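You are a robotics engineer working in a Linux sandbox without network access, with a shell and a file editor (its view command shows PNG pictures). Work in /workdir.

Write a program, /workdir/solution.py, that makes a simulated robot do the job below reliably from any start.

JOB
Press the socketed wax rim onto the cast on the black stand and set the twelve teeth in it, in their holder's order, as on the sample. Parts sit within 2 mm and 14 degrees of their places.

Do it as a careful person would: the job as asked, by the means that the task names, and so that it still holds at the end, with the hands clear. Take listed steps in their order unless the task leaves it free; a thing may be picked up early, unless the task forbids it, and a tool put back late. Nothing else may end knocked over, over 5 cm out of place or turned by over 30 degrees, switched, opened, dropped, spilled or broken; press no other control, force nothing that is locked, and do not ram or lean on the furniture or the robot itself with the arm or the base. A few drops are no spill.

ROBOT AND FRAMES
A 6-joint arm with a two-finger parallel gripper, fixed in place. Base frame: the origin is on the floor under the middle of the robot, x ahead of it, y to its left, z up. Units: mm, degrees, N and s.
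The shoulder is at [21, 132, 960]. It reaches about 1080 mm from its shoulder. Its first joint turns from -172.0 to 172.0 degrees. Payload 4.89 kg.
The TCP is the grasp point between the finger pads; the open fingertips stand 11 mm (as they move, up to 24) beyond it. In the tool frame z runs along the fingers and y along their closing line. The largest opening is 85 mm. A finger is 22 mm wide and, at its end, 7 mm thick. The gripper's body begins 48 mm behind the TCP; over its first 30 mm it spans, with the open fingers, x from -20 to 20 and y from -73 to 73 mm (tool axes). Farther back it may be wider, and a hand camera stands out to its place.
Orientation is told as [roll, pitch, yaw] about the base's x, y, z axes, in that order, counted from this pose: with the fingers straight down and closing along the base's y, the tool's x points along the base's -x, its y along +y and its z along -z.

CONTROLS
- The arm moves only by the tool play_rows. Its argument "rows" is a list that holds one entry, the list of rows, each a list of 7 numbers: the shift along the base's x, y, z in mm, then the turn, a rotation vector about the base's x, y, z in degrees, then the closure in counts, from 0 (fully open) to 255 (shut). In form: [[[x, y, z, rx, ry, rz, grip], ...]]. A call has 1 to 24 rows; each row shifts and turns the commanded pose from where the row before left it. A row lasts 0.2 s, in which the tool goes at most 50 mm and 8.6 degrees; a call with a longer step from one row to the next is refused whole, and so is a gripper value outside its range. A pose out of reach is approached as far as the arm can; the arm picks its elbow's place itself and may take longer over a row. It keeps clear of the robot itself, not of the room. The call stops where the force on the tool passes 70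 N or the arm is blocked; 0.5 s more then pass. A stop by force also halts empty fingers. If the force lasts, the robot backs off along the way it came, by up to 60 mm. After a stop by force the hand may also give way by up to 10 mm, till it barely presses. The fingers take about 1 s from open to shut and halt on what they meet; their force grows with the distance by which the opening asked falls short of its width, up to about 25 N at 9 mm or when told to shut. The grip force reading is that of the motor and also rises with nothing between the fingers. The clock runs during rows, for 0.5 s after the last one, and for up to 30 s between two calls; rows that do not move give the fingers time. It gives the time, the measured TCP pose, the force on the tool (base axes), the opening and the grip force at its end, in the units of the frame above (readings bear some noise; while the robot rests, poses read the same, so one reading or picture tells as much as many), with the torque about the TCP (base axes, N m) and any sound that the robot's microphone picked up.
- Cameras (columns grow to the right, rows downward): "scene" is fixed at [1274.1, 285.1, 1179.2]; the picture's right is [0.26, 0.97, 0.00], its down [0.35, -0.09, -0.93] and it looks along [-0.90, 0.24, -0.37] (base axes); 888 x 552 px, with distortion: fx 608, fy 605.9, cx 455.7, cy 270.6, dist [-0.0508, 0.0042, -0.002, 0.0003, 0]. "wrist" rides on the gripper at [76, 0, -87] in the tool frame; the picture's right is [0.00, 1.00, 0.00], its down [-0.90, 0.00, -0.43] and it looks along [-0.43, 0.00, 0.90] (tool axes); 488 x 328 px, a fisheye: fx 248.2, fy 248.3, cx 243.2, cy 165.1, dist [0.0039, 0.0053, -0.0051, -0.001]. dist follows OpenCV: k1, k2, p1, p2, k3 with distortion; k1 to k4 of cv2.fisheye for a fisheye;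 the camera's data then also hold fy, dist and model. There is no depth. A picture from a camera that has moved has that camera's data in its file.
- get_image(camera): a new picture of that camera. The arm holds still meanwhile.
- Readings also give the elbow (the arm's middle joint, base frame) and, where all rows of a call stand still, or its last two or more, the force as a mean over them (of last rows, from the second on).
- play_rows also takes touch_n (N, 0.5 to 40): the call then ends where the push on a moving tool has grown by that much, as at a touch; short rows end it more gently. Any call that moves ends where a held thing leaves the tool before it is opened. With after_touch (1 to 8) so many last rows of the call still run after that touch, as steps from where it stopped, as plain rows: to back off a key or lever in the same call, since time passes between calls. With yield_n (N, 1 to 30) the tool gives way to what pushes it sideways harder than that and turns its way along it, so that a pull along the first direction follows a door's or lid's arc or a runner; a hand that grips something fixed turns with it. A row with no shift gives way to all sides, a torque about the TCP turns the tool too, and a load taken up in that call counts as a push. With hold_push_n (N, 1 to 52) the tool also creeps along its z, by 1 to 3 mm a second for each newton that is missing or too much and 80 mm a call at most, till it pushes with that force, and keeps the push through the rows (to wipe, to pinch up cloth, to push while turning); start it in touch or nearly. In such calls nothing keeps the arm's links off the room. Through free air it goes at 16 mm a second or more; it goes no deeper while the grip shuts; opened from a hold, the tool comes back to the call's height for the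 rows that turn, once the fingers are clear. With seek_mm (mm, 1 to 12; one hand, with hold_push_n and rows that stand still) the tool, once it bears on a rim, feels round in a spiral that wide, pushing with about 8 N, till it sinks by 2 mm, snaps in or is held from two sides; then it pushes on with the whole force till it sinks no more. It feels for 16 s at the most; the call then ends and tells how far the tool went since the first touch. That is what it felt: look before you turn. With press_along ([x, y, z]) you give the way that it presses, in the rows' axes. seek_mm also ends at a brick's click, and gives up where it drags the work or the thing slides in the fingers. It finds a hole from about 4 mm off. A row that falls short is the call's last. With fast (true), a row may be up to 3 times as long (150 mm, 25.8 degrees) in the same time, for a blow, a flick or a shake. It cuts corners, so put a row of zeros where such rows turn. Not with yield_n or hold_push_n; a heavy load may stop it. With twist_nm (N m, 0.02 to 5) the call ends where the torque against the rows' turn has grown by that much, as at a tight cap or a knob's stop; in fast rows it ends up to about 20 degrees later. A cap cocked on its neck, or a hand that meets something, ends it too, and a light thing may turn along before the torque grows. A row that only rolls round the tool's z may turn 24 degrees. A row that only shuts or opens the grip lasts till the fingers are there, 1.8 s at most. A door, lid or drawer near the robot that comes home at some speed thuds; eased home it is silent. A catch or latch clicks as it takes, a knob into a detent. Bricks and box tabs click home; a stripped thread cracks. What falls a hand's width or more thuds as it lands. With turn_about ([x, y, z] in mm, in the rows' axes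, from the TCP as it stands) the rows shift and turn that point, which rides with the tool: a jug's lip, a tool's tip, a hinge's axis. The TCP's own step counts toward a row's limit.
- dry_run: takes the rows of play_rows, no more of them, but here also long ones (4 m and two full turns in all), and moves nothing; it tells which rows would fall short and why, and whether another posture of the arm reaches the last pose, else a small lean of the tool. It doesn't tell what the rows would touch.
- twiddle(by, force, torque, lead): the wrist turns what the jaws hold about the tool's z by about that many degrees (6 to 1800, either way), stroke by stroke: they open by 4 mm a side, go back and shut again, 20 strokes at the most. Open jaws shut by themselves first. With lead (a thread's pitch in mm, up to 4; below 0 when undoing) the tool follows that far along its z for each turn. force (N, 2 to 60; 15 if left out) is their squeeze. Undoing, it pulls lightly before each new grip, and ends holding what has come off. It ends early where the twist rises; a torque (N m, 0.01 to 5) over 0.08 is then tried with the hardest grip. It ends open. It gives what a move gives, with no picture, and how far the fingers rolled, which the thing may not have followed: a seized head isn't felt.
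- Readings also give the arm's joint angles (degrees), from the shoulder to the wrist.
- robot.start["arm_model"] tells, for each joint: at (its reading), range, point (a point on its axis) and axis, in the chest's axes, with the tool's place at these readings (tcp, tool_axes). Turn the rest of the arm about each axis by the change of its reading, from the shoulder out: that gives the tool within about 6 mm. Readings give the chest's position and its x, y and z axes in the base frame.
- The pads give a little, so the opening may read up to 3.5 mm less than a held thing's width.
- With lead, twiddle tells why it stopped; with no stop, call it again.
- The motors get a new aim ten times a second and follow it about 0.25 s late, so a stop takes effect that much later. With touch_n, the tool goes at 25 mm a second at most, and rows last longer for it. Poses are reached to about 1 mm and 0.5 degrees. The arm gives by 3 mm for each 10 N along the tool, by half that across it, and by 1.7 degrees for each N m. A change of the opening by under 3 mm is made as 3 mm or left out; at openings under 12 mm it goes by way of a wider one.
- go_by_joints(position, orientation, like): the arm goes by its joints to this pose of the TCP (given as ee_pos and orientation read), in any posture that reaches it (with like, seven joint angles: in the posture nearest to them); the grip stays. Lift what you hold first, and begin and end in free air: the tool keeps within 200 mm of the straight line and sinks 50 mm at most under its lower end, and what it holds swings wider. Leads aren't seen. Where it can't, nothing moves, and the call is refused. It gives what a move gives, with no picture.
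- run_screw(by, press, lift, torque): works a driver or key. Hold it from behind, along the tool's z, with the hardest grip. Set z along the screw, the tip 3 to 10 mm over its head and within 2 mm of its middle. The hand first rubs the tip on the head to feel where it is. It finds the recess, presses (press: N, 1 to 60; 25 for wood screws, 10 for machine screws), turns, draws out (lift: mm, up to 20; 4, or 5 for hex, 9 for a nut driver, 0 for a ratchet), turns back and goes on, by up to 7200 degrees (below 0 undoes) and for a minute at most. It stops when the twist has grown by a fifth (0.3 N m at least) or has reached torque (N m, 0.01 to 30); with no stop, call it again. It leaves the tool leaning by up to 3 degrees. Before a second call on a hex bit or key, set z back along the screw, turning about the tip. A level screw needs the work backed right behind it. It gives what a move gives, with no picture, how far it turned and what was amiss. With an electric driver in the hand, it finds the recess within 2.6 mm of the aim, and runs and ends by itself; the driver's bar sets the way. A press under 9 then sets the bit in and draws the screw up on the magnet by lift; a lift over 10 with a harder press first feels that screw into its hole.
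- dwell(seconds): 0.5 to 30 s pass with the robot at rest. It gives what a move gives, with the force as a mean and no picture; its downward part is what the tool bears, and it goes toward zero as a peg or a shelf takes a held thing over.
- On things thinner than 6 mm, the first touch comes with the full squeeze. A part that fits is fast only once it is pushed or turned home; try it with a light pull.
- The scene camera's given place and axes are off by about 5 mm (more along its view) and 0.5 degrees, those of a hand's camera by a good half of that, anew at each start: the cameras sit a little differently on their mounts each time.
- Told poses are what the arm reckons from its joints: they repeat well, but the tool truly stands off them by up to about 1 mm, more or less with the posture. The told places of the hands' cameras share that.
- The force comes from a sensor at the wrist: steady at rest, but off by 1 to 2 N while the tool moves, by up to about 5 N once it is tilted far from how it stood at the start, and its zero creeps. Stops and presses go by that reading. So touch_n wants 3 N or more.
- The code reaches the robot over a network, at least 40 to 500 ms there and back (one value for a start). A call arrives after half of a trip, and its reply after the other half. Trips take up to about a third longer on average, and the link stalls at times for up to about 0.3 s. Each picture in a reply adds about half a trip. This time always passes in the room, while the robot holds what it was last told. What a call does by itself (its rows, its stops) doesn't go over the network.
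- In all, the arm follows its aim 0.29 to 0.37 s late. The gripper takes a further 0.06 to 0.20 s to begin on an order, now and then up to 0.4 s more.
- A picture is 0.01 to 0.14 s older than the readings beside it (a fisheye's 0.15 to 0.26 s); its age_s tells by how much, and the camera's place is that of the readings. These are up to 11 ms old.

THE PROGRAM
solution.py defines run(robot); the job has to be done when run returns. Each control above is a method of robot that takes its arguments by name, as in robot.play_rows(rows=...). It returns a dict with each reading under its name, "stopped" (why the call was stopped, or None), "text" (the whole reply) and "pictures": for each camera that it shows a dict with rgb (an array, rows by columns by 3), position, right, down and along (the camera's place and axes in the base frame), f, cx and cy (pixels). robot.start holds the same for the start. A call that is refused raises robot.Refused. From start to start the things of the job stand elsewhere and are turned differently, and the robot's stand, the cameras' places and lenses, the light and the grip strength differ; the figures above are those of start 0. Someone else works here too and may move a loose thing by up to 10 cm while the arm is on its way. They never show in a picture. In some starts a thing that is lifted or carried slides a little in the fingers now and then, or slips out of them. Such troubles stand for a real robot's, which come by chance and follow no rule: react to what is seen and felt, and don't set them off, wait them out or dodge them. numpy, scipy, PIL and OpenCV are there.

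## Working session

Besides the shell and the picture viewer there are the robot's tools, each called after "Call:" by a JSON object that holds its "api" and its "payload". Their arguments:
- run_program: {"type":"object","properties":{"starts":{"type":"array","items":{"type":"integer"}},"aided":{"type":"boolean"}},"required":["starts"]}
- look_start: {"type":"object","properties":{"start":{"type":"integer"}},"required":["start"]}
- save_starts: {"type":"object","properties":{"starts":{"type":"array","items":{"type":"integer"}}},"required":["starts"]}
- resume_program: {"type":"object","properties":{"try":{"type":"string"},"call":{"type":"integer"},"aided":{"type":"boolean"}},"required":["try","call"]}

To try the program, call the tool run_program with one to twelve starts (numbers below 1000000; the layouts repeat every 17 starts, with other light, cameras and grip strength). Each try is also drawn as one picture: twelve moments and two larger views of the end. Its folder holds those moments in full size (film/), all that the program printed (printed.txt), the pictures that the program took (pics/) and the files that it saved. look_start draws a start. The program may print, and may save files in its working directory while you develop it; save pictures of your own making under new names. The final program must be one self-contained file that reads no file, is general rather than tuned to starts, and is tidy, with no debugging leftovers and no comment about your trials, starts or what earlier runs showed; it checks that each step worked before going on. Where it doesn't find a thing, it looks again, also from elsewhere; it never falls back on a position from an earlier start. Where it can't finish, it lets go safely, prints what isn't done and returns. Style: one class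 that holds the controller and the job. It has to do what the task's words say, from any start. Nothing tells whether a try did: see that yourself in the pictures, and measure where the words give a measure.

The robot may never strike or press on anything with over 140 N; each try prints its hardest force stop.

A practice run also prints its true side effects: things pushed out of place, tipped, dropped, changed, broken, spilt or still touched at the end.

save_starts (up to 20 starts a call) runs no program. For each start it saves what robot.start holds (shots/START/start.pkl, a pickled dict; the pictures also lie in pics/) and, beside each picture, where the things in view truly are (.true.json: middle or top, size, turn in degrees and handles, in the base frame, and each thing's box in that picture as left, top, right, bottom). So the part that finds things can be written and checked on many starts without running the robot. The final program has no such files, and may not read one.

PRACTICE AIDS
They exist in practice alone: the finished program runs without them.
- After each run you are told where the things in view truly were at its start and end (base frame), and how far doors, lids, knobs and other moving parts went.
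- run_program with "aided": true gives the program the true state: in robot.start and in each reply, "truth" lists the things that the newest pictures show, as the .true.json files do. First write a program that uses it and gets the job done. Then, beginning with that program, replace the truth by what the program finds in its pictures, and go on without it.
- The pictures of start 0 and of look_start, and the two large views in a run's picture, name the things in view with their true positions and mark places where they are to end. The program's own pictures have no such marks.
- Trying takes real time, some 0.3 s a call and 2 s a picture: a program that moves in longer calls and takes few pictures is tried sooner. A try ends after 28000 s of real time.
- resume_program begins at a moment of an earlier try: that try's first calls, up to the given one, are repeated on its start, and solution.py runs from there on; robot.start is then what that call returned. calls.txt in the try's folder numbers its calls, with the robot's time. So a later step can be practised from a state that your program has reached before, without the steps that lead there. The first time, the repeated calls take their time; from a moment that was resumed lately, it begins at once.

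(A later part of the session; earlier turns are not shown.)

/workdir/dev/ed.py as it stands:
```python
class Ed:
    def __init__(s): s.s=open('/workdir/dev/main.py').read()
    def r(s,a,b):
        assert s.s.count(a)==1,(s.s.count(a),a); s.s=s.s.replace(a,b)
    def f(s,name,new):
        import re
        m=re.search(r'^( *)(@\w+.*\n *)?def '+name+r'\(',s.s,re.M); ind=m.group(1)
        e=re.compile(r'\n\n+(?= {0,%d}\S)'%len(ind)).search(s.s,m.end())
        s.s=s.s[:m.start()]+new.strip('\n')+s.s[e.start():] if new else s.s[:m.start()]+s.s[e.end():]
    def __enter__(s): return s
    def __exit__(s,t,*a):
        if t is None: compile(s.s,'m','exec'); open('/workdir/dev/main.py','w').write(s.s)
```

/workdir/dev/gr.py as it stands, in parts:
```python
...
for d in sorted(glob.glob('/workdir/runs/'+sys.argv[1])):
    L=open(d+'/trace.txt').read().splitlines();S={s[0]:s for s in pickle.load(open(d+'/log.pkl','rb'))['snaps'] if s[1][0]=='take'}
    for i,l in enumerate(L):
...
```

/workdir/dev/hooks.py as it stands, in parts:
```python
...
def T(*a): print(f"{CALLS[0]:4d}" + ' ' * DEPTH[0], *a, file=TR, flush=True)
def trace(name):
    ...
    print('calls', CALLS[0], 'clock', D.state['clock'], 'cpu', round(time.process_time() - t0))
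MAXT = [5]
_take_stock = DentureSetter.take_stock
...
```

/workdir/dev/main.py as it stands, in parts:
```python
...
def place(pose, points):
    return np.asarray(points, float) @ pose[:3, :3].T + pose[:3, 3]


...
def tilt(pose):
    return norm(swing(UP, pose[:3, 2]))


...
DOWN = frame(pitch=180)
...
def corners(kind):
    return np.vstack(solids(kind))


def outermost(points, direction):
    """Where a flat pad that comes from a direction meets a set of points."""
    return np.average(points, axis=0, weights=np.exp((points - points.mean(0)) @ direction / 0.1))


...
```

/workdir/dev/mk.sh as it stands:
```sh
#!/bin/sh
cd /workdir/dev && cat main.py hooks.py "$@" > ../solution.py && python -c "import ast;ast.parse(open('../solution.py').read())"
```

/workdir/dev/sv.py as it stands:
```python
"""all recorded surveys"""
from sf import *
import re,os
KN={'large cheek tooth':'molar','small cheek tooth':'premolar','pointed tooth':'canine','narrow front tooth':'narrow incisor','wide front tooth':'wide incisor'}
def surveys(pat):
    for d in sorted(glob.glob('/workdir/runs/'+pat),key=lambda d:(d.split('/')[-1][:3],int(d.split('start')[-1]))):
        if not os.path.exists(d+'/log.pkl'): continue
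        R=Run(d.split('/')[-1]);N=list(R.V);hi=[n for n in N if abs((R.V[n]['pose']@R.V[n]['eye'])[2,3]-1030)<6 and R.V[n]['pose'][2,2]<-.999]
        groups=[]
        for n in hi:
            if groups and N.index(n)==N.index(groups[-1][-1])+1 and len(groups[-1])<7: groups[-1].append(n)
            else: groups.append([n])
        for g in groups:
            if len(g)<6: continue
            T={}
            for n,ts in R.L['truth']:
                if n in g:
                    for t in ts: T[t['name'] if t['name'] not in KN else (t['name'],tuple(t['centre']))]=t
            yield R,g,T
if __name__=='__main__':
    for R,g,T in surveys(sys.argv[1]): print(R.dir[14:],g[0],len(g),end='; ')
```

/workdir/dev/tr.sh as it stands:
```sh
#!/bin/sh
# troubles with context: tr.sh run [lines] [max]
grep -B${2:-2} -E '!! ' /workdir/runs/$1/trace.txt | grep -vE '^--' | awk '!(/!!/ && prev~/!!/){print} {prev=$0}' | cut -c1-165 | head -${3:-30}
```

```bash
cd /workdir/dev && cat > t10.py <<'E'
from sv import *
for d in sorted(glob.glob('/workdir/runs/'+sys.argv[1])):
    for s in pickle.load(open(d+'/log.pkl','rb'))['snaps']:
        if s[1][0]!='take' or s[1][1].kind=='rim' or tilt(s[1][1].pose)<45: continue
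        _,t,g=s[1];c=g.pose[:3,1];p=place(t.pose,corners(t.kind));T=np.array([outermost(p,c),outermost(p,-c)])
        print(d[14:],s[0],t.kind[:6],round(tilt(t.pose)),'len' if abs(c@t.pose[:3,2])>.7 else 'x',(T[:,2]-s[2]['bench'][2,3]).round(1),'low',round(p[:,2].min()-s[2]['bench'][2,3],1))
E
python t10.py '021*'
```

```text
021_start0 350 wide i 95 x [3.2 2.8] low 0.1
021_start0 372 wide i 95 x [3.1 2.6] low 0.0
021_start0 413 wide i 95 len [2.7 3.2] low 0.0
021_start0 436 wide i 95 x [2.9 2.5] low -0.1
021_start0 484 wide i 83 len [1.7 4.7] low -0.1
021_start0 505 wide i 83 x [3.6 4.3] low 0.1
021_start0 545 wide i 101 x [3.1 2.3] low 0.0
021_start0 585 wide i 95 x [2.7 3.1] low 0.1
021_start0 607 wide i 96 x [2.7 3.1] low 0.1
021_start0 651 narrow 102 x [0.9 3.3] low -0.6
021_start0 673 narrow 100 x [2.3 2.1] low -0.2
021_start0 696 narrow 100 x [2.2 2.5] low -0.1
021_start1 372 wide i 95 x [4.1 3. ] low -0.1
021_start1 395 wide i 95 x [3.2 2.8] low 0.1
021_start1 445 narrow 101 x [2.7 2.9] low 0.4
021_start1 468 narrow 101 x [2.4 2.7] low 0.1
021_start1 603 premol 81 x [3.7 3.6] low 0.0
021_start10 365 wide i 95 x [2.8 2.4] low -0.2
021_start10 389 wide i 95 x [3.1 2.6] low -0.0
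021_start10 435 narrow 96 len [2.4 3.2] low 0.0
021_start10 459 narrow 95 x [2.5 2.7] low -0.0
021_start10 505 canine 79 x [3.4 3.1] low -0.4
021_start10 528 canine 78 x [3.3 3.9] low -0.3
021_start10 604 premol 82 len [3.5 5.1] low 0.0
021_start10 644 premol 82 x [2.8 5.8] low -0.2
021_start10 667 premol 82 x [3.6 6. ] low -0.0
021_start4 455 narrow 99 x [1.8 3.2] low -0.0
021_start4 493 narrow 104 len [1.3 3.7] low -0.3
021_start4 542 narrow 103 len [1.4 3.6] low -0.3
021_start4 578 narrow 104 len [1.5 3.8] low -0.2
021_start4 616 narrow 104 len [1.3 3.7] low -0.3
```

```bash
cd /workdir/dev && python - <<'E'
from ed import Ed
with Ed() as e:
    e.r("""            depth, shallowest = 4.5, 1.3 + np.ptp(touches[:, 2]) / 2
""","""            contact[2], depth, shallowest = touches[:, 2].min(), 4.5, 1.3
""")
    e.r("for shift in (0, 0, 35, -35, 15, -15):","for shift in (0, 0, 30, -25, 15, -15, 0, 30, -25):")
E
sed -i 's/MAXT = \[5\]/MAXT = [7]/' hooks.py; ./mk.sh; python t9.py | grep -o '[0-9]*:!![a-z ]*'
```

```text
11:!!no loose molar was found 
```

Call:
{"api": "run_program", "payload": {"starts": [4,14,8,2,5,11], "aided": true}}

```text
start 4: the program ran to its end; ended at 2986 s after 1586 calls; force stops 0; side effects: su tooth2 on the floor; picture: runs/022_start4/film.png
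truly, at the start (base frame, mm): cast stand middle [599.0, 506.0, 809.0], turned -47.0 degrees; large cheek tooth middle [508.0, 539.0, 787.0], turned 144.0 degrees; small cheek tooth middle [503.0, 643.0, 787.0], turned 40.0 degrees; small cheek tooth middle [540.0, 680.0, 787.0], turned 71.0 degrees; pointed tooth middle [788.0, 456.0, 788.0], turned 69.0 degrees; wide front tooth middle [502.0, 571.0, 788.0], turned -19.0 degrees; wide front tooth middle [543.0, 573.0, 788.0], turned 89.0 degrees; pointed tooth middle [455.0, 603.0, 788.0], turned 145.0 degrees; small cheek tooth middle [792.0, 548.0, 787.0], turned 60.0 degrees; small cheek tooth middle [608.0, 626.0, 783.0], turned 123.0 degrees; large cheek tooth middle [806.0, 436.0, 787.0], turned 66.0 degrees; socketed wax rim middle [408.0, 644.0, 788.0], turned -49.0 degrees
truly, at the end (base frame, mm): cast stand middle [551.0, 487.0, 809.0], turned -47.0 degrees; large cheek tooth middle [508.0, 539.0, 787.0], turned 144.0 degrees; small cheek tooth middle [568.0, 474.0, 847.0], turned 28.0 degrees; pointed tooth middle [554.0, 468.0, 849.0], turned 15.0 degrees; narrow front tooth middle [531.0, 483.0, 848.0], turned 85.0 degrees; wide front tooth middle [531.0, 475.0, 848.0], turned -71.0 degrees; wide front tooth middle [538.0, 468.0, 848.0], turned 158.0 degrees; narrow front tooth middle [546.0, 467.0, 848.0], turned -179.0 degrees; pointed tooth middle [532.0, 491.0, 849.0], turned -108.0 degrees; small cheek tooth middle [561.0, 471.0, 847.0], turned 23.0 degrees; small cheek tooth middle [535.0, 498.0, 847.0], turned 64.0 degrees; large cheek tooth middle [577.0, 479.0, 847.0], turned 34.0 degrees; socketed wax rim middle [549.0, 485.0, 838.0], turned -47.0 degrees; tooth holder middle [693.0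, 584.0, 786.0], turned -44.0 degrees; sample denture middle [710.0, 400.0, 803.0], turned -49.0 degrees; sponge middle [746.0, 676.0, 796.0]
truly, parts that move: curing box door turns from 0 (shut) to 115 (open) degrees: 0 at the start, 0 to 0 on the way, 0 at the end; start button slides from 0 (shut) to 3 (open) mm: -0 at the start, -0 to -0 on the way, -0 at the end; top drawer slides from 0 (shut) to 320 (open) mm: 0 at the start, 0 to 0 on the way, 0 at the end; kitchen scale tare button slides from 0 (shut) to 2 (open) mm: -0 at the start, -0 to -0 on the way, -0 at the end; lathe switch turns from 0 (shut) to 44 (open) degrees: -0 at the start, -0 to -0 on the way, -0 at the end; middle drawer slides from 0 (shut) to 320 (open) mm: 0 at the start, 0 to 0 on the way, 0 at the end; tooth box lid turns from 0 (shut) to 170 (open) degrees: -0 at the start, -0 to -0 on the way, -0 at the end
Trouble: the cast could not be measured.
Trouble: the premolar slipped out of the fingers.
Trouble: the canine slipped out of the fingers.
Trouble: no loose premolar was found.
Traceback (most recent call last):
  File "solution.py", line 1577, in run
    try: D.run()
         ~~~~~^^
  File "solution.py", line 1502, in run
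    self.attempt(self.set_tooth, index)
    ~~~~~~~~~~~~^^^^^^^^^^^^^^^^^^^^^^^
  File "solution.py", line 1479, in attempt
    self.take_stock(shift)
    ~~~~~~~~~~~~~~~^^^^^^^
  File "solution.py", line 1586, in take_stock
    if self.nstock > MAXT[0] + 1 or CALLS[0] > 1500: raise KeyError('dev abort')
                                                     ^^^^^^^^^^^^^^^^^^^^^^^^^^^
KeyError: 'dev abort'
calls 1586 clock 2985.5 cpu 58

start 14: the program ran to its end; ended at 1178 s after 655 calls; force stops 0; side effects: none; picture: runs/022_start14/film.png
truly, at the start (base frame, mm): cast stand middle [588.0, 363.0, 809.0], turned 69.0 degrees; large cheek tooth middle [524.0, 428.0, 787.0], turned -3.0 degrees; small cheek tooth middle [632.0, 484.0, 795.0], turned -59.0 degrees; small cheek tooth middle [478.0, 425.0, 787.0], turned 35.0 degrees; pointed tooth middle [584.0, 565.0, 788.0], turned 89.0 degrees; narrow front tooth middle [792.0, 324.0, 783.0], turned 32.0 degrees; wide front tooth middle [586.0, 516.0, 796.0], turned 145.0 degrees; wide front tooth middle [807.0, 334.0, 783.0], turned -92.0 degrees; narrow front tooth middle [705.0, 360.0, 787.0], turned 129.0 degrees; pointed tooth middle [625.0, 273.0, 788.0], turned 31.0 degrees; small cheek tooth middle [557.0, 494.0, 787.0], turned 88.0 degrees; small cheek tooth middle [797.0, 307.0, 787.0], turned 9.0 degrees; large cheek tooth middle [545.0, 460.0, 787.0], turned -130.0 degrees; socketed wax rim middle [446.0, 492.0, 788.0], turned 40.0 degrees; sample denture middle [711.0, 258.0, 803.0], turned -49.0 degrees; tooth holder middle [686.0, 446.0, 786.0], turned -45.0 degrees
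truly, at the end (base frame, mm): cast stand middle [645.0, 358.0, 809.0], turned 67.0 degrees; large cheek tooth middle [624.0, 341.0, 847.0], turned 167.0 degrees; small cheek tooth middle [656.0, 374.0, 847.0], turned 136.0 degrees; small cheek tooth middle [634.0, 340.0, 847.0], turned 173.0 degrees; pointed tooth middle [661.0, 368.0, 849.0], turned -53.0 degrees; narrow front tooth middle [657.0, 341.0, 848.0], turned 19.0 degrees; wide front tooth middle [667.0, 354.0, 848.0], turned -88.0 degrees; wide front tooth middle [664.0, 345.0, 848.0], turned -136.0 degrees; pointed tooth middle [649.0, 339.0, 849.0], turned 8.0 degrees; small cheek tooth middle [650.0, 379.0, 847.0], turned -37.0 degrees; small cheek tooth middle [641.0, 339.0, 847.0], turned -179.0 degrees; large cheek tooth middle [642.0, 384.0, 847.0], turned 148.0 degrees; socketed wax rim middle [647.0, 357.0, 838.0], turned 68.0 degrees; tooth holder middle [686.0, 446.0, 786.0], turned -45.0 degrees; sample denture middle [711.0, 258.0, 803.0], turned -49.0 degrees; sponge middle [746.0, 534.0, 796.0]
truly, parts that move: kitchen scale tare button slides from 0 (shut) to 2 (open) mm: -0 at the start, -0 to -0 on the way, -0 at the end
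Trouble: the cast could not be measured.
The rim and all teeth are set.
calls 655 clock 1178.2 cpu 33

start 8: the program ran to its end; ended at 1217 s after 593 calls; force stops 0; side effects: none; picture: runs/022_start8/film.png
truly, at the start (base frame, mm): cast stand middle [578.0, 327.0, 809.0], turned -49.0 degrees; large cheek tooth middle [792.0, 315.0, 787.0], turned -91.0 degrees; small cheek tooth middle [655.0, 305.0, 787.0], turned 115.0 degrees; small cheek tooth middle [552.0, 401.0, 787.0], turned 128.0 degrees; pointed tooth middle [468.0, 368.0, 788.0], turned -135.0 degrees; narrow front tooth middle [476.0, 576.0, 783.0], turned 3.0 degrees; wide front tooth middle [455.0, 392.0, 788.0], turned -72.0 degrees; wide front tooth middle [776.0, 277.0, 788.0], turned 103.0 degrees; narrow front tooth middle [617.0, 388.0, 787.0], turned -108.0 degrees; pointed tooth middle [532.0, 441.0, 788.0], turned -109.0 degrees; small cheek tooth middle [724.0, 333.0, 795.0], turned 142.0 degrees; small cheek tooth middle [733.0, 278.0, 787.0], turned -115.0 degrees; large cheek tooth middle [674.0, 477.0, 785.0], turned 131.0 degrees; socketed wax rim middle [472.0, 472.0, 788.0], turned 180.0 degrees; sample denture middle [675.0, 223.0, 803.0], turned -49.0 degrees
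truly, at the end (base frame, mm): cast stand middle [578.0, 327.0, 809.0], turned -49.0 degrees; large cheek tooth middle [603.0, 318.0, 847.0], turned 31.0 degrees; small cheek tooth middle [588.0, 310.0, 847.0], turned 20.0 degrees; small cheek tooth middle [567.0, 345.0, 847.0], turned 57.0 degrees; pointed tooth middle [559.0, 332.0, 849.0], turned -111.0 degrees; narrow front tooth middle [557.0, 324.0, 848.0], turned 82.0 degrees; wide front tooth middle [558.0, 315.0, 848.0], turned -74.0 degrees; wide front tooth middle [564.0, 308.0, 848.0], turned 156.0 degrees; narrow front tooth middle [572.0, 307.0, 848.0], turned 180.0 degrees; pointed tooth middle [580.0, 308.0, 849.0], turned -168.0 degrees; small cheek tooth middle [563.0, 339.0, 847.0], turned 64.0 degrees; small cheek tooth middle [595.0, 313.0, 847.0], turned 26.0 degrees; large cheek tooth middle [572.0, 353.0, 847.0], turned -129.0 degrees; socketed wax rim middle [576.0, 325.0, 838.0], turned -49.0 degrees; tooth holder middle [657.0, 423.0, 786.0], turned -42.0 degrees; sample denture middle [675.0, 223.0, 803.0], turned -49.0 degrees
truly, parts that move: kitchen scale tare button slides from 0 (shut) to 2 (open) mm: -0 at the start, -0 to -0 on the way, -0 at the end
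The rim and all teeth are set.
calls 593 clock 1216.8 cpu 25

start 2: the program ran to its end; ended at 2194 s after 1285 calls; force stops 0; side effects: su tooth12 on the floor; picture: runs/022_start2/film.png
truly, at the start (base frame, mm): cast stand middle [626.0, 423.0, 809.0], turned -148.0 degrees; large cheek tooth middle [746.0, 387.0, 787.0], turned 8.0 degrees; small cheek tooth middle [632.0, 560.0, 787.0], turned -170.0 degrees; small cheek tooth middle [784.0, 309.0, 787.0], turned -76.0 degrees; pointed tooth middle [945.0, 298.0, 788.0], turned 124.0 degrees; narrow front tooth middle [580.0, 367.0, 783.0], turned 69.0 degrees; wide front tooth middle [719.0, 303.0, 788.0], turned 130.0 degrees; wide front tooth middle [664.0, 345.0, 788.0], turned 165.0 degrees; narrow front tooth middle [766.0, 360.0, 787.0], turned 97.0 degrees; pointed tooth middle [688.0, 299.0, 788.0], turned 41.0 degrees; small cheek tooth middle [666.0, 556.0, 787.0], turned -110.0 degrees; small cheek tooth middle [733.0, 257.0, 787.0], turned -150.0 degrees; large cheek tooth middle [698.0, 365.0, 787.0], turned 10.0 degrees; socketed wax rim middle [558.0, 544.0, 788.0], turned 127.0 degrees
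truly, at the end (base frame, mm): cast stand middle [626.0, 423.0, 809.0], turned -148.0 degrees; large cheek tooth middle [613.0, 400.0, 847.0], turned -69.0 degrees; small cheek tooth middle [641.0, 436.0, 847.0], turned -37.0 degrees; pointed tooth middle [634.0, 440.0, 849.0], turned -29.0 degrees; narrow front tooth middle [627.0, 444.0, 848.0], turned -17.0 degrees; wide front tooth middle [611.0, 440.0, 848.0], turned 56.0 degrees; wide front tooth middle [618.0, 445.0, 848.0], turned 7.0 degrees; pointed tooth middle [607.0, 424.0, 849.0], turned -87.0 degrees; small cheek tooth middle [610.0, 409.0, 847.0], turned -75.0 degrees; small cheek tooth middle [646.0, 431.0, 847.0], turned -43.0 degrees; socketed wax rim middle [625.0, 425.0, 838.0], turned -149.0 degrees; sponge middle [852.0, 499.0, 796.0]; tooth holder middle [792.0, 410.0, 786.0], turned -45.0 degrees; tall snuffing thimble middle [735.0, 580.0, 797.0], turned -45.0 degrees; polishing paste bar middle [997.0, 580.0, 789.0], turned -33.0 degrees; kitchen scale middle [1036.0, 435.0, 789.0], turned -45.0 degrees
truly, parts that move: kitchen scale tare button slides from 0 (shut) to 2 (open) mm: -0 at the start, -0 to -0 on the way, -0 at the end
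Trouble: the premolar did not go into its socket.
Trouble: the wide incisor slipped out of the fingers.
Trouble: the wide incisor slipped out of the fingers.
Trouble: the wide incisor slipped out of the fingers.
Trouble: the molar slipped out of the fingers.
Trouble: no loose molar was found.
Trouble: no loose molar was found.
Trouble: no loose molar was found.
Traceback (most recent call last):
  File "solution.py", line 1577, in run
    try: D.run()
         ~~~~~^^
  File "solution.py", line 1502, in run
    self.attempt(self.set_tooth, index)
    ~~~~~~~~~~~~^^^^^^^^^^^^^^^^^^^^^^^
  File "solution.py", line 1479, in attempt
    self.take_stock(shift)
    ~~~~~~~~~~~~~~~^^^^^^^
  File "solution.py", line 1586, in take_stock
    if self.nstock > MAXT[0] + 1 or CALLS[0] > 1500: raise KeyError('dev abort')
                                                     ^^^^^^^^^^^^^^^^^^^^^^^^^^^
KeyError: 'dev abort'
calls 1285 clock 2194.0 cpu 72

start 5: the program ran to its end; ended at 1600 s after 731 calls; force stops 0; side effects: none; picture: runs/022_start5/film.png
truly, at the start (base frame, mm): cast stand middle [551.0, 478.0, 809.0], turned 165.0 degrees; socketed wax rim middle [519.0, 697.0, 788.0], turned 54.0 degrees
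truly, at the end (base frame, mm): cast stand middle [551.0, 478.0, 809.0], turned 165.0 degrees; large cheek tooth middle [526.0, 472.0, 847.0], turned -115.0 degrees; small cheek tooth middle [571.0, 477.0, 847.0], turned -82.0 degrees; small cheek tooth middle [534.0, 487.0, 847.0], turned -126.0 degrees; pointed tooth middle [569.0, 485.0, 849.0], turned 106.0 degrees; narrow front tooth middle [567.0, 492.0, 848.0], turned -63.0 degrees; wide front tooth middle [561.0, 499.0, 848.0], turned -38.0 degrees; wide front tooth middle [553.0, 501.0, 848.0], turned -170.0 degrees; narrow front tooth middle [545.0, 498.0, 848.0], turned -146.0 degrees; pointed tooth middle [539.0, 493.0, 849.0], turned 47.0 degrees; small cheek tooth middle [571.0, 469.0, 847.0], turned -88.0 degrees; small cheek tooth middle [530.0, 480.0, 847.0], turned 60.0 degrees; large cheek tooth middle [571.0, 460.0, 847.0], turned 85.0 degrees; socketed wax rim middle [552.0, 481.0, 838.0], turned 165.0 degrees; tooth holder middle [721.0, 552.0, 786.0], turned -45.0 degrees; sample denture middle [746.0, 364.0, 803.0], turned -49.0 degrees
truly, parts that move: curing box door turns from 0 (shut) to 115 (open) degrees: 0 at the start, 0 to 0 on the way, 0 at the end; top drawer slides from 0 (shut) to 320 (open) mm: 0 at the start, 0 to 0 on the way, 0 at the end; tooth box lid turns from 0 (shut) to 170 (open) degrees: -0 at the start, -0 to -0 on the way, -0 at the end; kitchen scale tare button slides from 0 (shut) to 2 (open) mm: -0 at the start, -0 to -0 on the way, -0 at the end; start button slides from 0 (shut) to 3 (open) mm: -0 at the start, -0 to -0 on the way, -0 at the end; middle drawer slides from 0 (shut) to 320 (open) mm: 0 at the start, 0 to 0 on the way, 0 at the end; lathe switch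 turns from 0 (shut) to 44 (open) degrees: -0 at the start, -0 to -0 on the way, -0 at the end; rag wheel turns from 0 (shut) to 360 (open) degrees: 0 at the start, 0 to 0 on the way, 0 at the end
The rim and all teeth are set.
calls 731 clock 1599.5 cpu 32

start 11: the program ran to its end; ended at 1240 s after 658 calls; force stops 0; side effects: none; picture: runs/022_start11/film.png
truly, at the start (base frame, mm): cast stand middle [599.0, 313.0, 809.0], turned 129.0 degrees; large cheek tooth middle [688.0, 430.0, 787.0], turned -71.0 degrees; small cheek tooth middle [627.0, 240.0, 787.0], turned -131.0 degrees; small cheek tooth middle [536.0, 227.0, 787.0], turned -55.0 degrees; pointed tooth middle [549.0, 465.0, 788.0], turned 0.0 degrees; narrow front tooth middle [679.0, 299.0, 783.0], turned -125.0 degrees; wide front tooth middle [739.0, 281.0, 788.0], turned 88.0 degrees; wide front tooth middle [720.0, 248.0, 788.0], turned -175.0 degrees; narrow front tooth middle [805.0, 200.0, 787.0], turned -125.0 degrees; pointed tooth middle [659.0, 274.0, 788.0], turned 44.0 degrees; small cheek tooth middle [677.0, 336.0, 787.0], turned -62.0 degrees; small cheek tooth middle [484.0, 449.0, 787.0], turned -96.0 degrees; large cheek tooth middle [699.0, 224.0, 787.0], turned 153.0 degrees; socketed wax rim middle [501.0, 378.0, 788.0], turned 26.0 degrees; tall snuffing thimble middle [665.0, 509.0, 797.0], turned -45.0 degrees; hot rim plate middle [639.0, 591.0, 789.0], turned -42.0 degrees
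truly, at the end (base frame, mm): cast stand middle [599.0, 313.0, 809.0], turned 129.0 degrees; large cheek tooth middle [604.0, 287.0, 847.0], turned 50.0 degrees; small cheek tooth middle [614.0, 301.0, 847.0], turned 60.0 degrees; small cheek tooth middle [589.0, 331.0, 847.0], turned -162.0 degrees; pointed tooth middle [597.0, 332.0, 849.0], turned 11.0 degrees; narrow front tooth middle [619.0, 316.0, 848.0], turned -99.0 degrees; wide front tooth middle [619.0, 324.0, 848.0], turned -74.0 degrees; wide front tooth middle [613.0, 331.0, 848.0], turned 153.0 degrees; narrow front tooth middle [605.0, 333.0, 848.0], turned 179.0 degrees; pointed tooth middle [617.0, 308.0, 849.0], turned -111.0 degrees; small cheek tooth middle [609.0, 295.0, 847.0], turned 54.0 degrees; small cheek tooth middle [583.0, 328.0, 847.0], turned -156.0 degrees; large cheek tooth middle [574.0, 323.0, 847.0], turned 30.0 degrees; socketed wax rim middle [601.0, 315.0, 838.0], turned 129.0 degrees; tooth holder middle [721.0, 339.0, 786.0], turned -45.0 degrees; sample denture middle [746.0, 152.0, 803.0], turned -49.0 degrees
truly, parts that move: kitchen scale tare button slides from 0 (shut) to 2 (open) mm: -0 at the start, -0 to -0 on the way, -0 at the end
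The rim and all teeth are set.
calls 658 clock 1240.2 cpu 29
```

```bash
cd /workdir/dev; ./tr.sh 022_start4 5 26; echo ------; ./tr.sh 022_start2 5 40; python gr.py '022*' . 1
```

```text
   0 find_bench
   2 take_stock 0
  16  measure <cast [594.35 507.07 780.  ] yaw -44.9 tilt 0.0> 5
  20     ~   [549.7, 466.2, 890.8] F [0.6, 0.0, -0.2] w 85.1 0.0
  29   fit#0 <cast [587.23 507.45 784.48] yaw 155.5 tilt 0.0> (v18,v21,v23,v25,v29) misfit 0.95 d [-3.22  0.1   2.46] [ 0.   0.  -1.4] [ 79.4    0.93 -82.97]
  29   !! the cast could not be measured
 325     ~   [508.8, 648.7, 809.4] F [0.1, 0.2, -0.1] w 9.1 24.4
 327   fit#37 <premolar [502.21 642.79 800.12] yaw 41.0 tilt 0.5> (v327) misfit 0.41 d [-0.04 -0.2  -0.11] [ 0.4  0.3 -0. ] 
 327   fit#38 <premolar [502.3  642.87 799.64] yaw 41.1 tilt 1.2> (v327) misfit 0.39 d [ 0.04 -0.12 -0.6 ] [-0.5  1.1  0. ] 
 327  insert [19.06 -4.2  -4.8 ] yaw -111.0 tilt 0.0
 328     ~ stopped in row 16: the held thing left the tool; the command ['heard: thud'] [528.5, 569.9, 896.7] F [0.4, 0.4, 0.0] w 5.1 0.1
 328   !! the premolar slipped out of the fingers
 928     ~   [448.7, 607.7, 809.0] F [1.3, 0.6, 0.2] w 7.7 32.7
 930   fit#109 <canine [455.24 602.96 799.52] yaw 142.5 tilt 0.3> (v930) misfit 0.41 d [0.07 0.23 0.04] [ 0.1 -0.3  0. ] 
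 930   fit#110 <canine [455.2  603.05 799.08] yaw 142.5 tilt 2.0> (v930) misfit 0.37 d [ 0.03  0.32 -0.4 ] [-0.7 -1.7 -0. ] 
 930  insert [-15.68 -11.47  -4.8 ] yaw 119.0 tilt 0.0
 931     ~ stopped in row 8: the held thing left the tool; the commande  [449.8, 606.8, 898.4] F [1.2, 1.4, -0.3] w 2.9 0.2
 931   !! the canine slipped out of the fingers
1581  check_socket <premolar [535.1  498.03 840.53] yaw 64.0 tilt 1.1> 9
1586   fit#136 <rim [551.19 487.7  845.28] yaw -46.8 tilt 0.2> (v1584,v1586) misfit 0.30 d [-0.09  0.33 -0.  ] [-0.   0.   0.1] 
1586   fit#137 <premolar [534.87 498.51 840.59] yaw -119.1 tilt 1.2> (v1584,v1586) misfit 0.18 d [-0.21 -0.21  0.13] [ 1.3  0.  -3.3] 
1586 set_tooth 10
1586  choose 10
1586   !! no loose premolar was found
------
 301    fit#49 <rim [626.41 422.61 846.  ] yaw -148.7 tilt 0.1> (v301) misfit 0.21 d [ 0.21 -0.35  0.  ] [-0.  -0.  -0.2] 
 303    fit#50 <rim [626.49 422.67 846.  ] yaw -148.7 tilt 0.1> (v303) misfit 0.21 d [0.08 0.06 0.  ] [ 0. -0.  0.] 
 303   feel_down 9.12 0.70
 304      ~ stopped in row 7: the force on the tool changed by as much a  [607.9, 415.8, 875.0] F [-1.2, 0.0, 0.5] w 8.8 19.2
 304    -> True
 305   !! the premolar did not go into its socket
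 513     ~   [656.0, 347.5, 810.5] F [-1.8, -0.8, 0.4] w 6.0 22.0
 515   fit#110 <wide incisor [663.87 345.27 800.11] yaw 165.1 tilt 1.1> (v515) misfit 0.46 d [-0.01 -0.09 -0.03] [ 1.  -0.2  0. ] 
 515   fit#111 <wide incisor [663.57 345.35 799.79] yaw 165.2 tilt 2.3> (v515) misfit 0.45 d [-0.31 -0.01 -0.35] [1.6 1.7 0.1] 
 515  insert [ -4.68 -23.04  -4.8 ] yaw 155.7 tilt 0.0
 516     ~ stopped in row 5: the held thing left the tool; the commande  [655.7, 347.0, 880.5] F [-1.7, -0.6, 0.3] w 2.0 0.0
 516   !! the wide incisor slipped out of the fingers
 555     ~   [654.9, 346.6, 810.5] F [-0.9, -1.0, 0.6] w 6.0 22.9
 557   fit#114 <wide incisor [663.06 344.87 800.81] yaw 166.5 tilt 0.1> (v557) misfit 0.50 d [ 0.04 -0.11 -0.06] [ 0.   0.1 -0. ] 
 557   fit#115 <wide incisor [662.78 344.96 800.36] yaw 166.5 tilt 1.9> (v557) misfit 0.47 d [-0.24 -0.01 -0.51] [ 0.3  1.9 -0. ] 
 557  insert [ -4.68 -23.04  -4.8 ] yaw 155.7 tilt 0.0
 558     ~ stopped in row 7: the held thing left the tool; the commande  [654.2, 346.3, 898.4] F [-1.7, -1.0, -0.2] w 0.8 0.0
 558   !! the wide incisor slipped out of the fingers
 620   fit#119 <wide incisor [589.56 524.13 805.29] yaw -106.3 tilt 103.1> (v620) misfit 0.30 d [0.19 0.09 0.06] [ 0.1 -0.   0.2] 
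 620   fit#120 <wide incisor [589.93 524.02 804.95] yaw -106.0 tilt 105.6> (v620) misfit 0.28 d [ 0.55 -0.01 -0.29] [-0.7 -2.3  0.3] 
 620  set_down [690.57 488.26 788.5 ] yaw 45.0 tilt 0.0
 623   feel_down 22
 624      ~ stopped in row 14: the held thing left the tool; the command  [673.6, 502.1, 809.5] F [-0.4, -1.1, -0.2] w 4.0 0.1
 624    !! the wide incisor slipped out of the fingers
1003     ~   [705.9, 367.6, 810.5] F [-2.0, -1.1, 0.4] w 10.8 17.2
1005   fit#211 <molar [697.33 365.94 799.88] yaw 10.7 tilt 0.3> (v1005) misfit 0.22 d [-0.09 -0.09 -0.1 ] [ 0.1  0.1 -0. ] 
1005   fit#212 <molar [697.36 365.93 799.16] yaw 10.7 tilt 2.5> (v1005) misfit 0.18 d [-0.07 -0.1  -0.82] [-0.5  2.7 -0. ] 
1005  insert [-23.45  12.1   -4.8 ] yaw 100.2 tilt 0.0
1006     ~ stopped in row 6: the held thing left the tool; the commande  [705.6, 367.5, 893.5] F [-1.0, -1.3, 0.7] w 7.2 0.0
1006   !! the molar slipped out of the fingers
1081    recognise (v1075,v1078,v1081) [861.63 443.47 787.28] {}
1081     -> ()
1084    recognise (v1075,v1078,v1081,v1084) [861.63 443.47 787.28] {}
1084     -> ()
1084  choose 11
1084   !! no loose molar was found
1173    recognise (v1167,v1170,v1173) [772.95 200.91 796.71] {}
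1173     -> ()
1176    recognise (v1167,v1170,v1173,v1176) [772.95 200.91 796.71] {}
1176     -> ()
022/2 235 premol tilt1 cl[0. 1. 0.] sl0 tip5.2 off8 w 9.2 19.0 tries 8 (' did not go into its soc', '305')
022/2 505 wide i tilt0 cl[0. 1. 0.] sl0 tip5.5 off8 w 6.0 22.0 tries 0 (' slipped out of the fing', '516')
022/2 546 wide i tilt0 cl[0. 1. 0.] sl0 tip5.5 off8 w 6.0 22.9 tries 0 (' slipped out of the fing', '558')
022/2 610 wide i tilt103 cl[1.  0.1 0. ] sl62 dz-0.7 w 8.4 19.9 tries 0 (' slipped out of the fing', '624')
022/2 996 molar tilt0 cl[0. 1. 0.] sl0 tip5.6 off8 w 10.8 17.2 tries 0 (' slipped out of the fing', '1006')
022/4 317 premol tilt0 cl[0. 1. 0.] sl0 tip5.0 off8 w 9.1 24.4 tries 0 (' slipped out of the fing', '328')
022/4 921 canine tilt0 cl[0. 1. 0.] sl0 tip4.8 off8 w 7.7 32.7 tries 0 (' slipped out of the fing', '931')
```

```bash
cd /workdir/dev && sed -n 1,60p sf.py; cat sv.py | head -20; python - <<'E'
import pickle
L=pickle.load(open('/workdir/runs/022_start2/log.pkl','rb'))
print(L['truth'][3][1][:3] if isinstance(L['truth'][3][1],list) else str(L['truth'][3][1])[:900])
E
```

```text
"""show fits: sf.py run i j k ..."""
from main import *
import pickle,sys,glob
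np.set_printoptions(suppress=True,precision=2,linewidth=170)
class Run:
    def __init__(s,name):
        s.dir=sorted(glob.glob(f'/workdir/runs/{name}'+('' if 'start' in name else '*')))[-1];s.L=pickle.load(open(s.dir+'/log.pkl','rb'))
        s.D=DentureSetter(SimpleNamespace(start=s.L['start']));s.V={v['n']:v for v in s.L['views']};s.D.bench=s.L['bench'];s.D.ground=s.L['ground'].astype(np.float32)
    def rgb(s,n):
        F=sorted(glob.glob(f'{s.dir}/pics/*_wrist.png'),key=lambda f:int(f.split('/')[-1].split('_')[0]));return cv2.imread(F[list(s.V).index(n)-len(s.V)])[:,:,::-1]
    def view(s,n):
        v=s.V[n];s.D.white=v['white'];s.D.eye=v['eye'];w=s.D.develop(s.rgb(n).astype(np.float32),v['pose'],v['opening']);w.n=n;return w
    def setup(s,i):
        f=s.L['fits'][i];V=[s.view(n) for n in f['views']];D=s.D;D.eye=f['eye'];D.rim=SimpleNamespace(kind='rim',pose=f['rim']);D.rim_fast=f['fast']
        if 'others' in f:
            D.seated={};D.held=None
            for k,p in f['others']:
                ok=[g for g in s.L['fits'][:i] if np.allclose(g['pose'],p) and len(g['views'])==2]
                if not ok: D.held=SimpleNamespace(kind=k,pose=p);continue
                q=inv(ok[0]['rim'])@p;D.seated[int(np.argmin([norm(q[:2,3]-socket_pose(j)[:2,3]) for j in range(12)]))]=q
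        else: D.seated,D.held=f['seated'],f['held']
        return f,V
    def snap(s,i):
        import copy
        n,a,d,st=copy.deepcopy(s.L['snaps'][i]);vars(s.D).update(d);s.D.state=st;return n,a
    def draw(s,v,things,size=320,half=None,label=''):
        U=[s.D.outline(k,p,v)[1] for k,p in things];u=U[0];c=(u.min(0)+u.max(0))/2;half=half or max(32,np.ptp(u,axis=0).max()*.6);k=size/2/half
        M=np.array([[k,0,size/2-k*c[0]],[0,k,size/2-k*c[1]]]);im=cv2.warpAffine(s.rgb(v.n)[:,:,::-1].copy(),M,(size,size),flags=cv2.INTER_CUBIC)
        for u,col in zip(U,[(255,60,0),(0,255,0),(0,255,255)]):
            for p in (u-c)*k+size/2: cv2.circle(im,tuple(np.round(p).astype(int)),0 if len(u)>500 else 1,col,-1)
        cv2.putText(im,f'{label} v{v.n}',(2,12),0,.45,(0,255,255));return im
def sheet(ims,w=5,name='a'):
    ims=ims+[ims[0]*0]*(-len(ims)%w);cv2.imwrite(f'/workdir/v/{name}.png',np.vstack([np.hstack(ims[i:i+w]) for i in range(0,len(ims),w)]))
if __name__=='__main__':
    R=Run(sys.argv[1]);ims=[]
    if sys.argv[2]=='v': sheet([R.rgb(int(n))[:,:,::-1] for n in sys.argv[3:]],3);sys.exit()
    for i in sys.argv[2:]:
        f,V=R.setup(int(i));ims+=[R.draw(v,[(f['kind'],f['pose'])],label=f"#{i} {f['misfit']:.2f}") for v in V]
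    sheet(ims)
"""all recorded surveys"""
from sf import *
import re,os
KN={'large cheek tooth':'molar','small cheek tooth':'premolar','pointed tooth':'canine','narrow front tooth':'narrow incisor','wide front tooth':'wide incisor'}
def surveys(pat):
    for d in sorted(glob.glob('/workdir/runs/'+pat),key=lambda d:(d.split('/')[-1][:3],int(d.split('start')[-1]))):
        if not os.path.exists(d+'/log.pkl'): continue
        R=Run(d.split('/')[-1]);N=list(R.V);hi=[n for n in N if abs((R.V[n]['pose']@R.V[n]['eye'])[2,3]-1030)<6 and R.V[n]['pose'][2,2]<-.999]
        groups=[]
        for n in hi:
            if groups and N.index(n)==N.index(groups[-1][-1])+1 and len(groups[-1])<7: groups[-1].append(n)
            else: groups.append([n])
        for g in groups:
            if len(g)<6: continue
            T={}
            for n,ts in R.L['truth']:
                if n in g:
                    for t in ts: T[t['name'] if t['name'] not in KN else (t['name'],tuple(t['centre']))]=t
            yield R,g,T
if __name__=='__main__':
[{'name': 'cast stand', 'centre': [626.0, 423.0, 809.0], 'size': [88.0, 88.0, 57.0], 'yaw': -148.0, 'tilt': 0, 'foot_top_z': [780.0, 837.0]}, {'name': 'large cheek tooth', 'centre': [746.0, 387.0, 787.0], 'size': [10.0, 11.0, 13.0], 'yaw': 8.0, 'tilt': 0, 'foot_top_z': [780.0, 793.0]}, {'name': 'small cheek tooth', 'centre': [632.0, 560.0, 787.0], 'size': [7.0, 9.0, 14.0], 'yaw': -170.0, 'tilt': 0, 'foot_top_z': [780.0, 794.0]}]
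```

```bash
cd /workdir/dev && cat > dr.py <<'E'
"""drops: where from, where to"""
from sv import *
KN['socketed wax rim']='rim'
for d in sorted(glob.glob('/workdir/runs/'+sys.argv[1])):
    L=pickle.load(open(d+'/log.pkl','rb'));lines=open(d+'/trace.txt').read().splitlines();B=inv(L['bench'])
    takes=[s for s in L['snaps'] if s[1][0]=='take']
    for l in lines:
        m=re.match(r' *(\d+) +~ stopped in row (\d+): the held thing left.*\[([\d., -]+)\] F',l)
        if not m: continue
        n=int(m[1]);p=np.array(eval(m[3]));s=[s for s in takes if s[0]<n][-1];_,t,g=s[1];nxt=min([s[0]+4 for s in takes if s[0]>n]+[n+60])
        def seen(a,b): return {tuple(x['centre']):x for k,ts in L['truth'] if a<k<=b for x in ts if KN.get(x['name'])==t.kind}
        old=seen(0,n);new={c:x for c,x in seen(n,nxt).items() if all(norm(np.subtract(c,o))>2.5 for o in old)}
        print(d[14:],n,t.kind[:6],f'tilt{tilt(t.pose):.0f} sl{tilt(g.pose@DOWN):.0f} h {p[2]-g.pose[2,3]+t.pose[2,3]-780:.0f} at',place(B,p)[:2].round(),'->',[(place(B,c).round(),x['tilt'],round(norm((c-p)[:2]))) for c,x in new.items()])
E
python dr.py '019*'; python dr.py '02[12]*'
```

```text
019_start0 44 rim tilt0 sl0 h 106 at [-142. -125.] -> [(array([-129., -135.,    8.]), 0, 17)]
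019_start0 86 rim tilt0 sl0 h 106 at [-145. -127.] -> [(array([-134., -133.,    8.]), 0, 12)]
019_start0 148 rim tilt0 sl0 h 70 at [  -5. -115.] -> []
019_start0 382 narrow tilt0 sl0 h 29 at [  7. -12.] -> [(array([ 12., -20.,  11.]), 104, 9)]
019_start0 609 wide i tilt95 sl62 h 105 at [-151.  -82.] -> [(array([-46., -65.,   3.]), 96, 107)]
019_start0 757 wide i tilt0 sl0 h 91 at [-62. -58.] -> [(array([-89., -50.,   8.]), 0, 27)]
019_start4 65 rim tilt0 sl0 h 69 at [  -5. -119.] -> []
019_start4 749 narrow tilt83 sl62 h 21 at [-180.  -92.] -> [(array([-189.,  -82.,    3.]), 84, 14)]
019_start4 1063 narrow tilt101 sl62 h 110 at [-225.  -98.] -> [(array([-144., -101.,    3.]), 104, 81)]
019_start4 1214 narrow tilt103 sl62 h 112 at [-165.  -54.] -> [(array([-86.,  82.,   3.]), 84, 158)]
019_start4 1278 narrow tilt100 sl62 h 20 at [-135.  -31.] -> [(array([-79., -20.,  11.]), 104, 57)]
019_start4 1841 premol tilt81 sl56 h 98 at [-135.  -24.] -> [(array([-139.,  -17.,    3.]), 80, 8)]
019_start4 2226 premol tilt80 sl56 h 98 at [-136.  -29.] -> [(array([-120., -155.,    3.]), 80, 127)]
019_start4 2365 premol tilt81 sl0 h 92 at [-133. -119.] -> [(array([-220.,   -9.,    3.]), 80, 140)]
019_start4 2582 premol tilt80 sl56 h 23 at [-133.  -25.] -> [(array([-30., -66.,   3.]), 80, 111)]
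019_start6 66 rim tilt0 sl0 h 70 at [  10. -143.] -> []
021_start0 296 narrow tilt0 sl0 h 28 at [  9. -12.] -> [(array([-22., -60.,   3.]), 101, 57)]
021_start0 384 wide i tilt95 sl62 h 31 at [-147.  -29.] -> [(array([-75., -39.,   4.]), 83, 73)]
021_start0 518 wide i tilt83 sl62 h 99 at [-133.  -69.] -> [(array([-294.,  -52.,    3.]), 102, 161)]
021_start0 555 wide i tilt101 sl0 h 95 at [-132. -109.] -> [(array([-119., -143.,    3.]), 96, 36)]
021_start1 64 rim tilt0 sl0 h 69 at [  31. -152.] -> []
021_start10 66 rim tilt0 sl0 h 71 at [ -58. -118.] -> []
021_start4 45 rim tilt0 sl0 h 105 at [-69. -86.] -> [(array([-165., -128.,    8.]), 0, 105)]
021_start4 108 rim tilt0 sl0 h 70 at [  -5. -118.] -> []
021_start4 466 narrow tilt99 sl0 h 94 at [-166.  -66.] -> [(array([-183., -132.,    3.]), 104, 68)]
021_start4 550 narrow tilt103 sl0 h 6 at [-181. -131.] -> []
022_start11 64 rim tilt0 sl0 h 70 at [ -65. -110.] -> []
022_start14 93 rim tilt0 sl0 h 69 at [ 32. -91.] -> []
022_start2 64 rim tilt0 sl0 h 69 at [-123. -113.] -> []
022_start2 516 wide i tilt0 sl0 h 71 at [ -51. -146.] -> []
022_start2 558 wide i tilt0 sl0 h 89 at [ -51. -147.] -> [(array([ -35., -120.,    3.]), 104, 32)]
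022_start2 624 wide i tilt103 sl62 h 13 at [-148.  -23.] -> [(array([-39., -66.,   3.]), 102, 117)]
022_start2 1006 molar tilt0 sl0 h 84 at [-30. -96.] -> [(array([ 144., -201., -775.]), 78, 203)]
022_start4 92 rim tilt0 sl0 h 69 at [ -26. -166.] -> []
022_start4 328 premol tilt0 sl0 h 87 at [-100. -124.] -> []
022_start4 931 canine tilt0 sl0 h 89 at [-182. -153.] -> [(array([-108., -116.,    4.]), 84, 82)]
022_start5 66 rim tilt0 sl0 h 70 at [ -69. -183.] -> []
```

```bash
cd /workdir/dev && cat x1.py; ls -d ../runs/020*; cat ../runs/020*/printed.txt | cut -c1-200 | head -50; ls
```

```text
def job(self):
    self.find_bench(); self.take_stock(0)
    T0 = {tuple(t['centre']): t for _, ts in LOG['truth'][-8:] for t in ts if t['name'].endswith('tooth') and t['tilt'] > 45}
    self.rim.pose = self.rim.pose
    for c in list(T0)[:2]:
        tooth = min(self.loose, key=lambda t: norm(self.middle(t) - c)); self.inspect(tooth)
        hs = (8.6, 10.0) if tooth.kind == 'premolar' else (10.4, 9.0)
        for h, short in product(hs, (1.5, 2.5, 4.2)):
          try:
            for k in range(2):
                self.chart(without=tooth)
                across = unit(np.cross(tooth.pose[:3, 2], UP))
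                hh = 6.3 if 'incisor' in tooth.kind and abs(across @ tooth.pose[:3, 1]) > .7 else h
                G = [self.grasp(tooth, heading(s * across), -11, 56, 0, hh) for s in (1, -1)]
                G = [g for g in G if g and g.pose[:3, 2] @ tooth.pose[:3, 2] < 0]
                if G: break
                plan = self.plan_moving(tooth, 4); self.take(tooth, plan.grasp); self.set_down(plan.goal); tooth = self.loose[-1]; self.inspect(tooth)
            g = G[0]; rel = inv(tooth.pose) @ g.pose
            self.travel(moved(g.pose, 20 * UP), g.opening); self.confirm(tooth); goal = tooth.pose @ rel
            self.glide(moved(goal, 2 * UP), 3, touch_n=3); self.trim(moved(goal, 2 * UP)); self.feel_down(6)
            self.jaws(g.widths[1] - short); W = [(self.state['grip_width'], self.state['finger_force'])]
            self.rise(8); n1 = self.look().n
            for k in range(3):
                self.play([self.row((0, 0, 6), (0, 0, 5)), self.row((0, 0, -6), (0, 0, -5))] * 12); W.append((self.state['grip_width'], self.state['finger_force']))
            n2 = self.look().n
            print(tooth.kind, round(tilt(tooth.pose)), (across @ tooth.pose[:3, :3]).round(1), 'h', hh, 'short', short, W, n1, n2)
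            self.feel_down(14); self.let_go(6); self.inspect(tooth)
          except Exception as e:
            print('err', repr(e)); self.let_go(6); break
DentureSetter.run = job
../runs/020_start4
narrow incisor 100 [-1.  -0.3 -0. ] h 10.4 short 1.5 [(6.4, 4.0), (6.4, 4.0), (6.4, 4.6), (6.4, 4.2)] 71 75
narrow incisor 100 [-1.  -0.3  0. ] h 10.4 short 2.5 [(6.4, 35.7), (6.4, 35.6), (6.4, 36.1), (6.4, 35.7)] 95 99
narrow incisor 100 [-1.  -0.3 -0. ] h 10.4 short 4.2 [(6.4, 35.8), (6.4, 35.8), (6.4, 34.7), (6.4, 35.7)] 120 124
narrow incisor 100 [-1.  -0.3 -0. ] h 9.0 short 1.5 [(6.4, 0.0), (6.4, 0.2), (6.4, 0.4), (6.4, 0.2)] 143 147
narrow incisor 100 [-1.  -0.3 -0. ] h 9.0 short 2.5 [(6.4, 34.8), (6.4, 34.7), (6.4, 35.0), (6.4, 34.9)] 166 170
narrow incisor 101 [-1.  -0.2  0. ] h 9.0 short 4.2 [(6.4, 35.7), (6.4, 36.0), (6.4, 35.7), (6.4, 35.8)] 190 194
premolar 80 [-0. -1. -0.] h 8.6 short 1.5 [(9.1, 22.8), (9.1, 22.9), (9.1, 22.6), (9.1, 23.3)] 247 251
premolar 80 [-0. -1.  0.] h 8.6 short 2.5 [(9.1, 23.7), (9.1, 24.0), (9.1, 23.9), (9.1, 23.9)] 272 276
premolar 81 [-0. -1. -0.] h 8.6 short 4.2 [(9.1, 24.9), (9.1, 24.9), (9.1, 24.8), (9.1, 25.7)] 297 301
premolar 80 [-0. -1. -0.] h 10.0 short 1.5 [(8.8, 2.0), (8.8, 2.1), (8.8, 2.2), (8.8, 1.6)] 323 327
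premolar 80 [-0. -1. -0.] h 10.0 short 2.5 [(8.8, 23.2), (8.8, 22.3), (8.8, 22.3), (8.8, 22.6)] 348 352
premolar 80 [-0. -1. -0.] h 10.0 short 4.2 [(8.8, 25.6), (8.8, 26.0), (8.8, 26.2), (8.8, 25.8)] 373 377
calls 389 clock 959.6 cpu 16
ba1.py
ba2.py
ba3.py
ba4.py
base.py
dr.py
e1.py
e2.py
e3.py
e4.py
e5.py
e6.py
e7.py
e8.py
e9.py
ed.py
fake.py
g1.py
g2.py
g3.py
g4.py
gr.py
hooks.py
hv.py
lay.py
main.py
main_c3.bak
main_c4.bak
mk.sh
o1.py
o2.py
sf.py
sh.pkl
stop1.py
sv.py
t0.py
t1.py
t10.py
t2.py
t3.py
t4.py
t5.py
t6.py
t7.py
t8.py
t9.py
tr.sh
util.py
vis.py
x1.py
```

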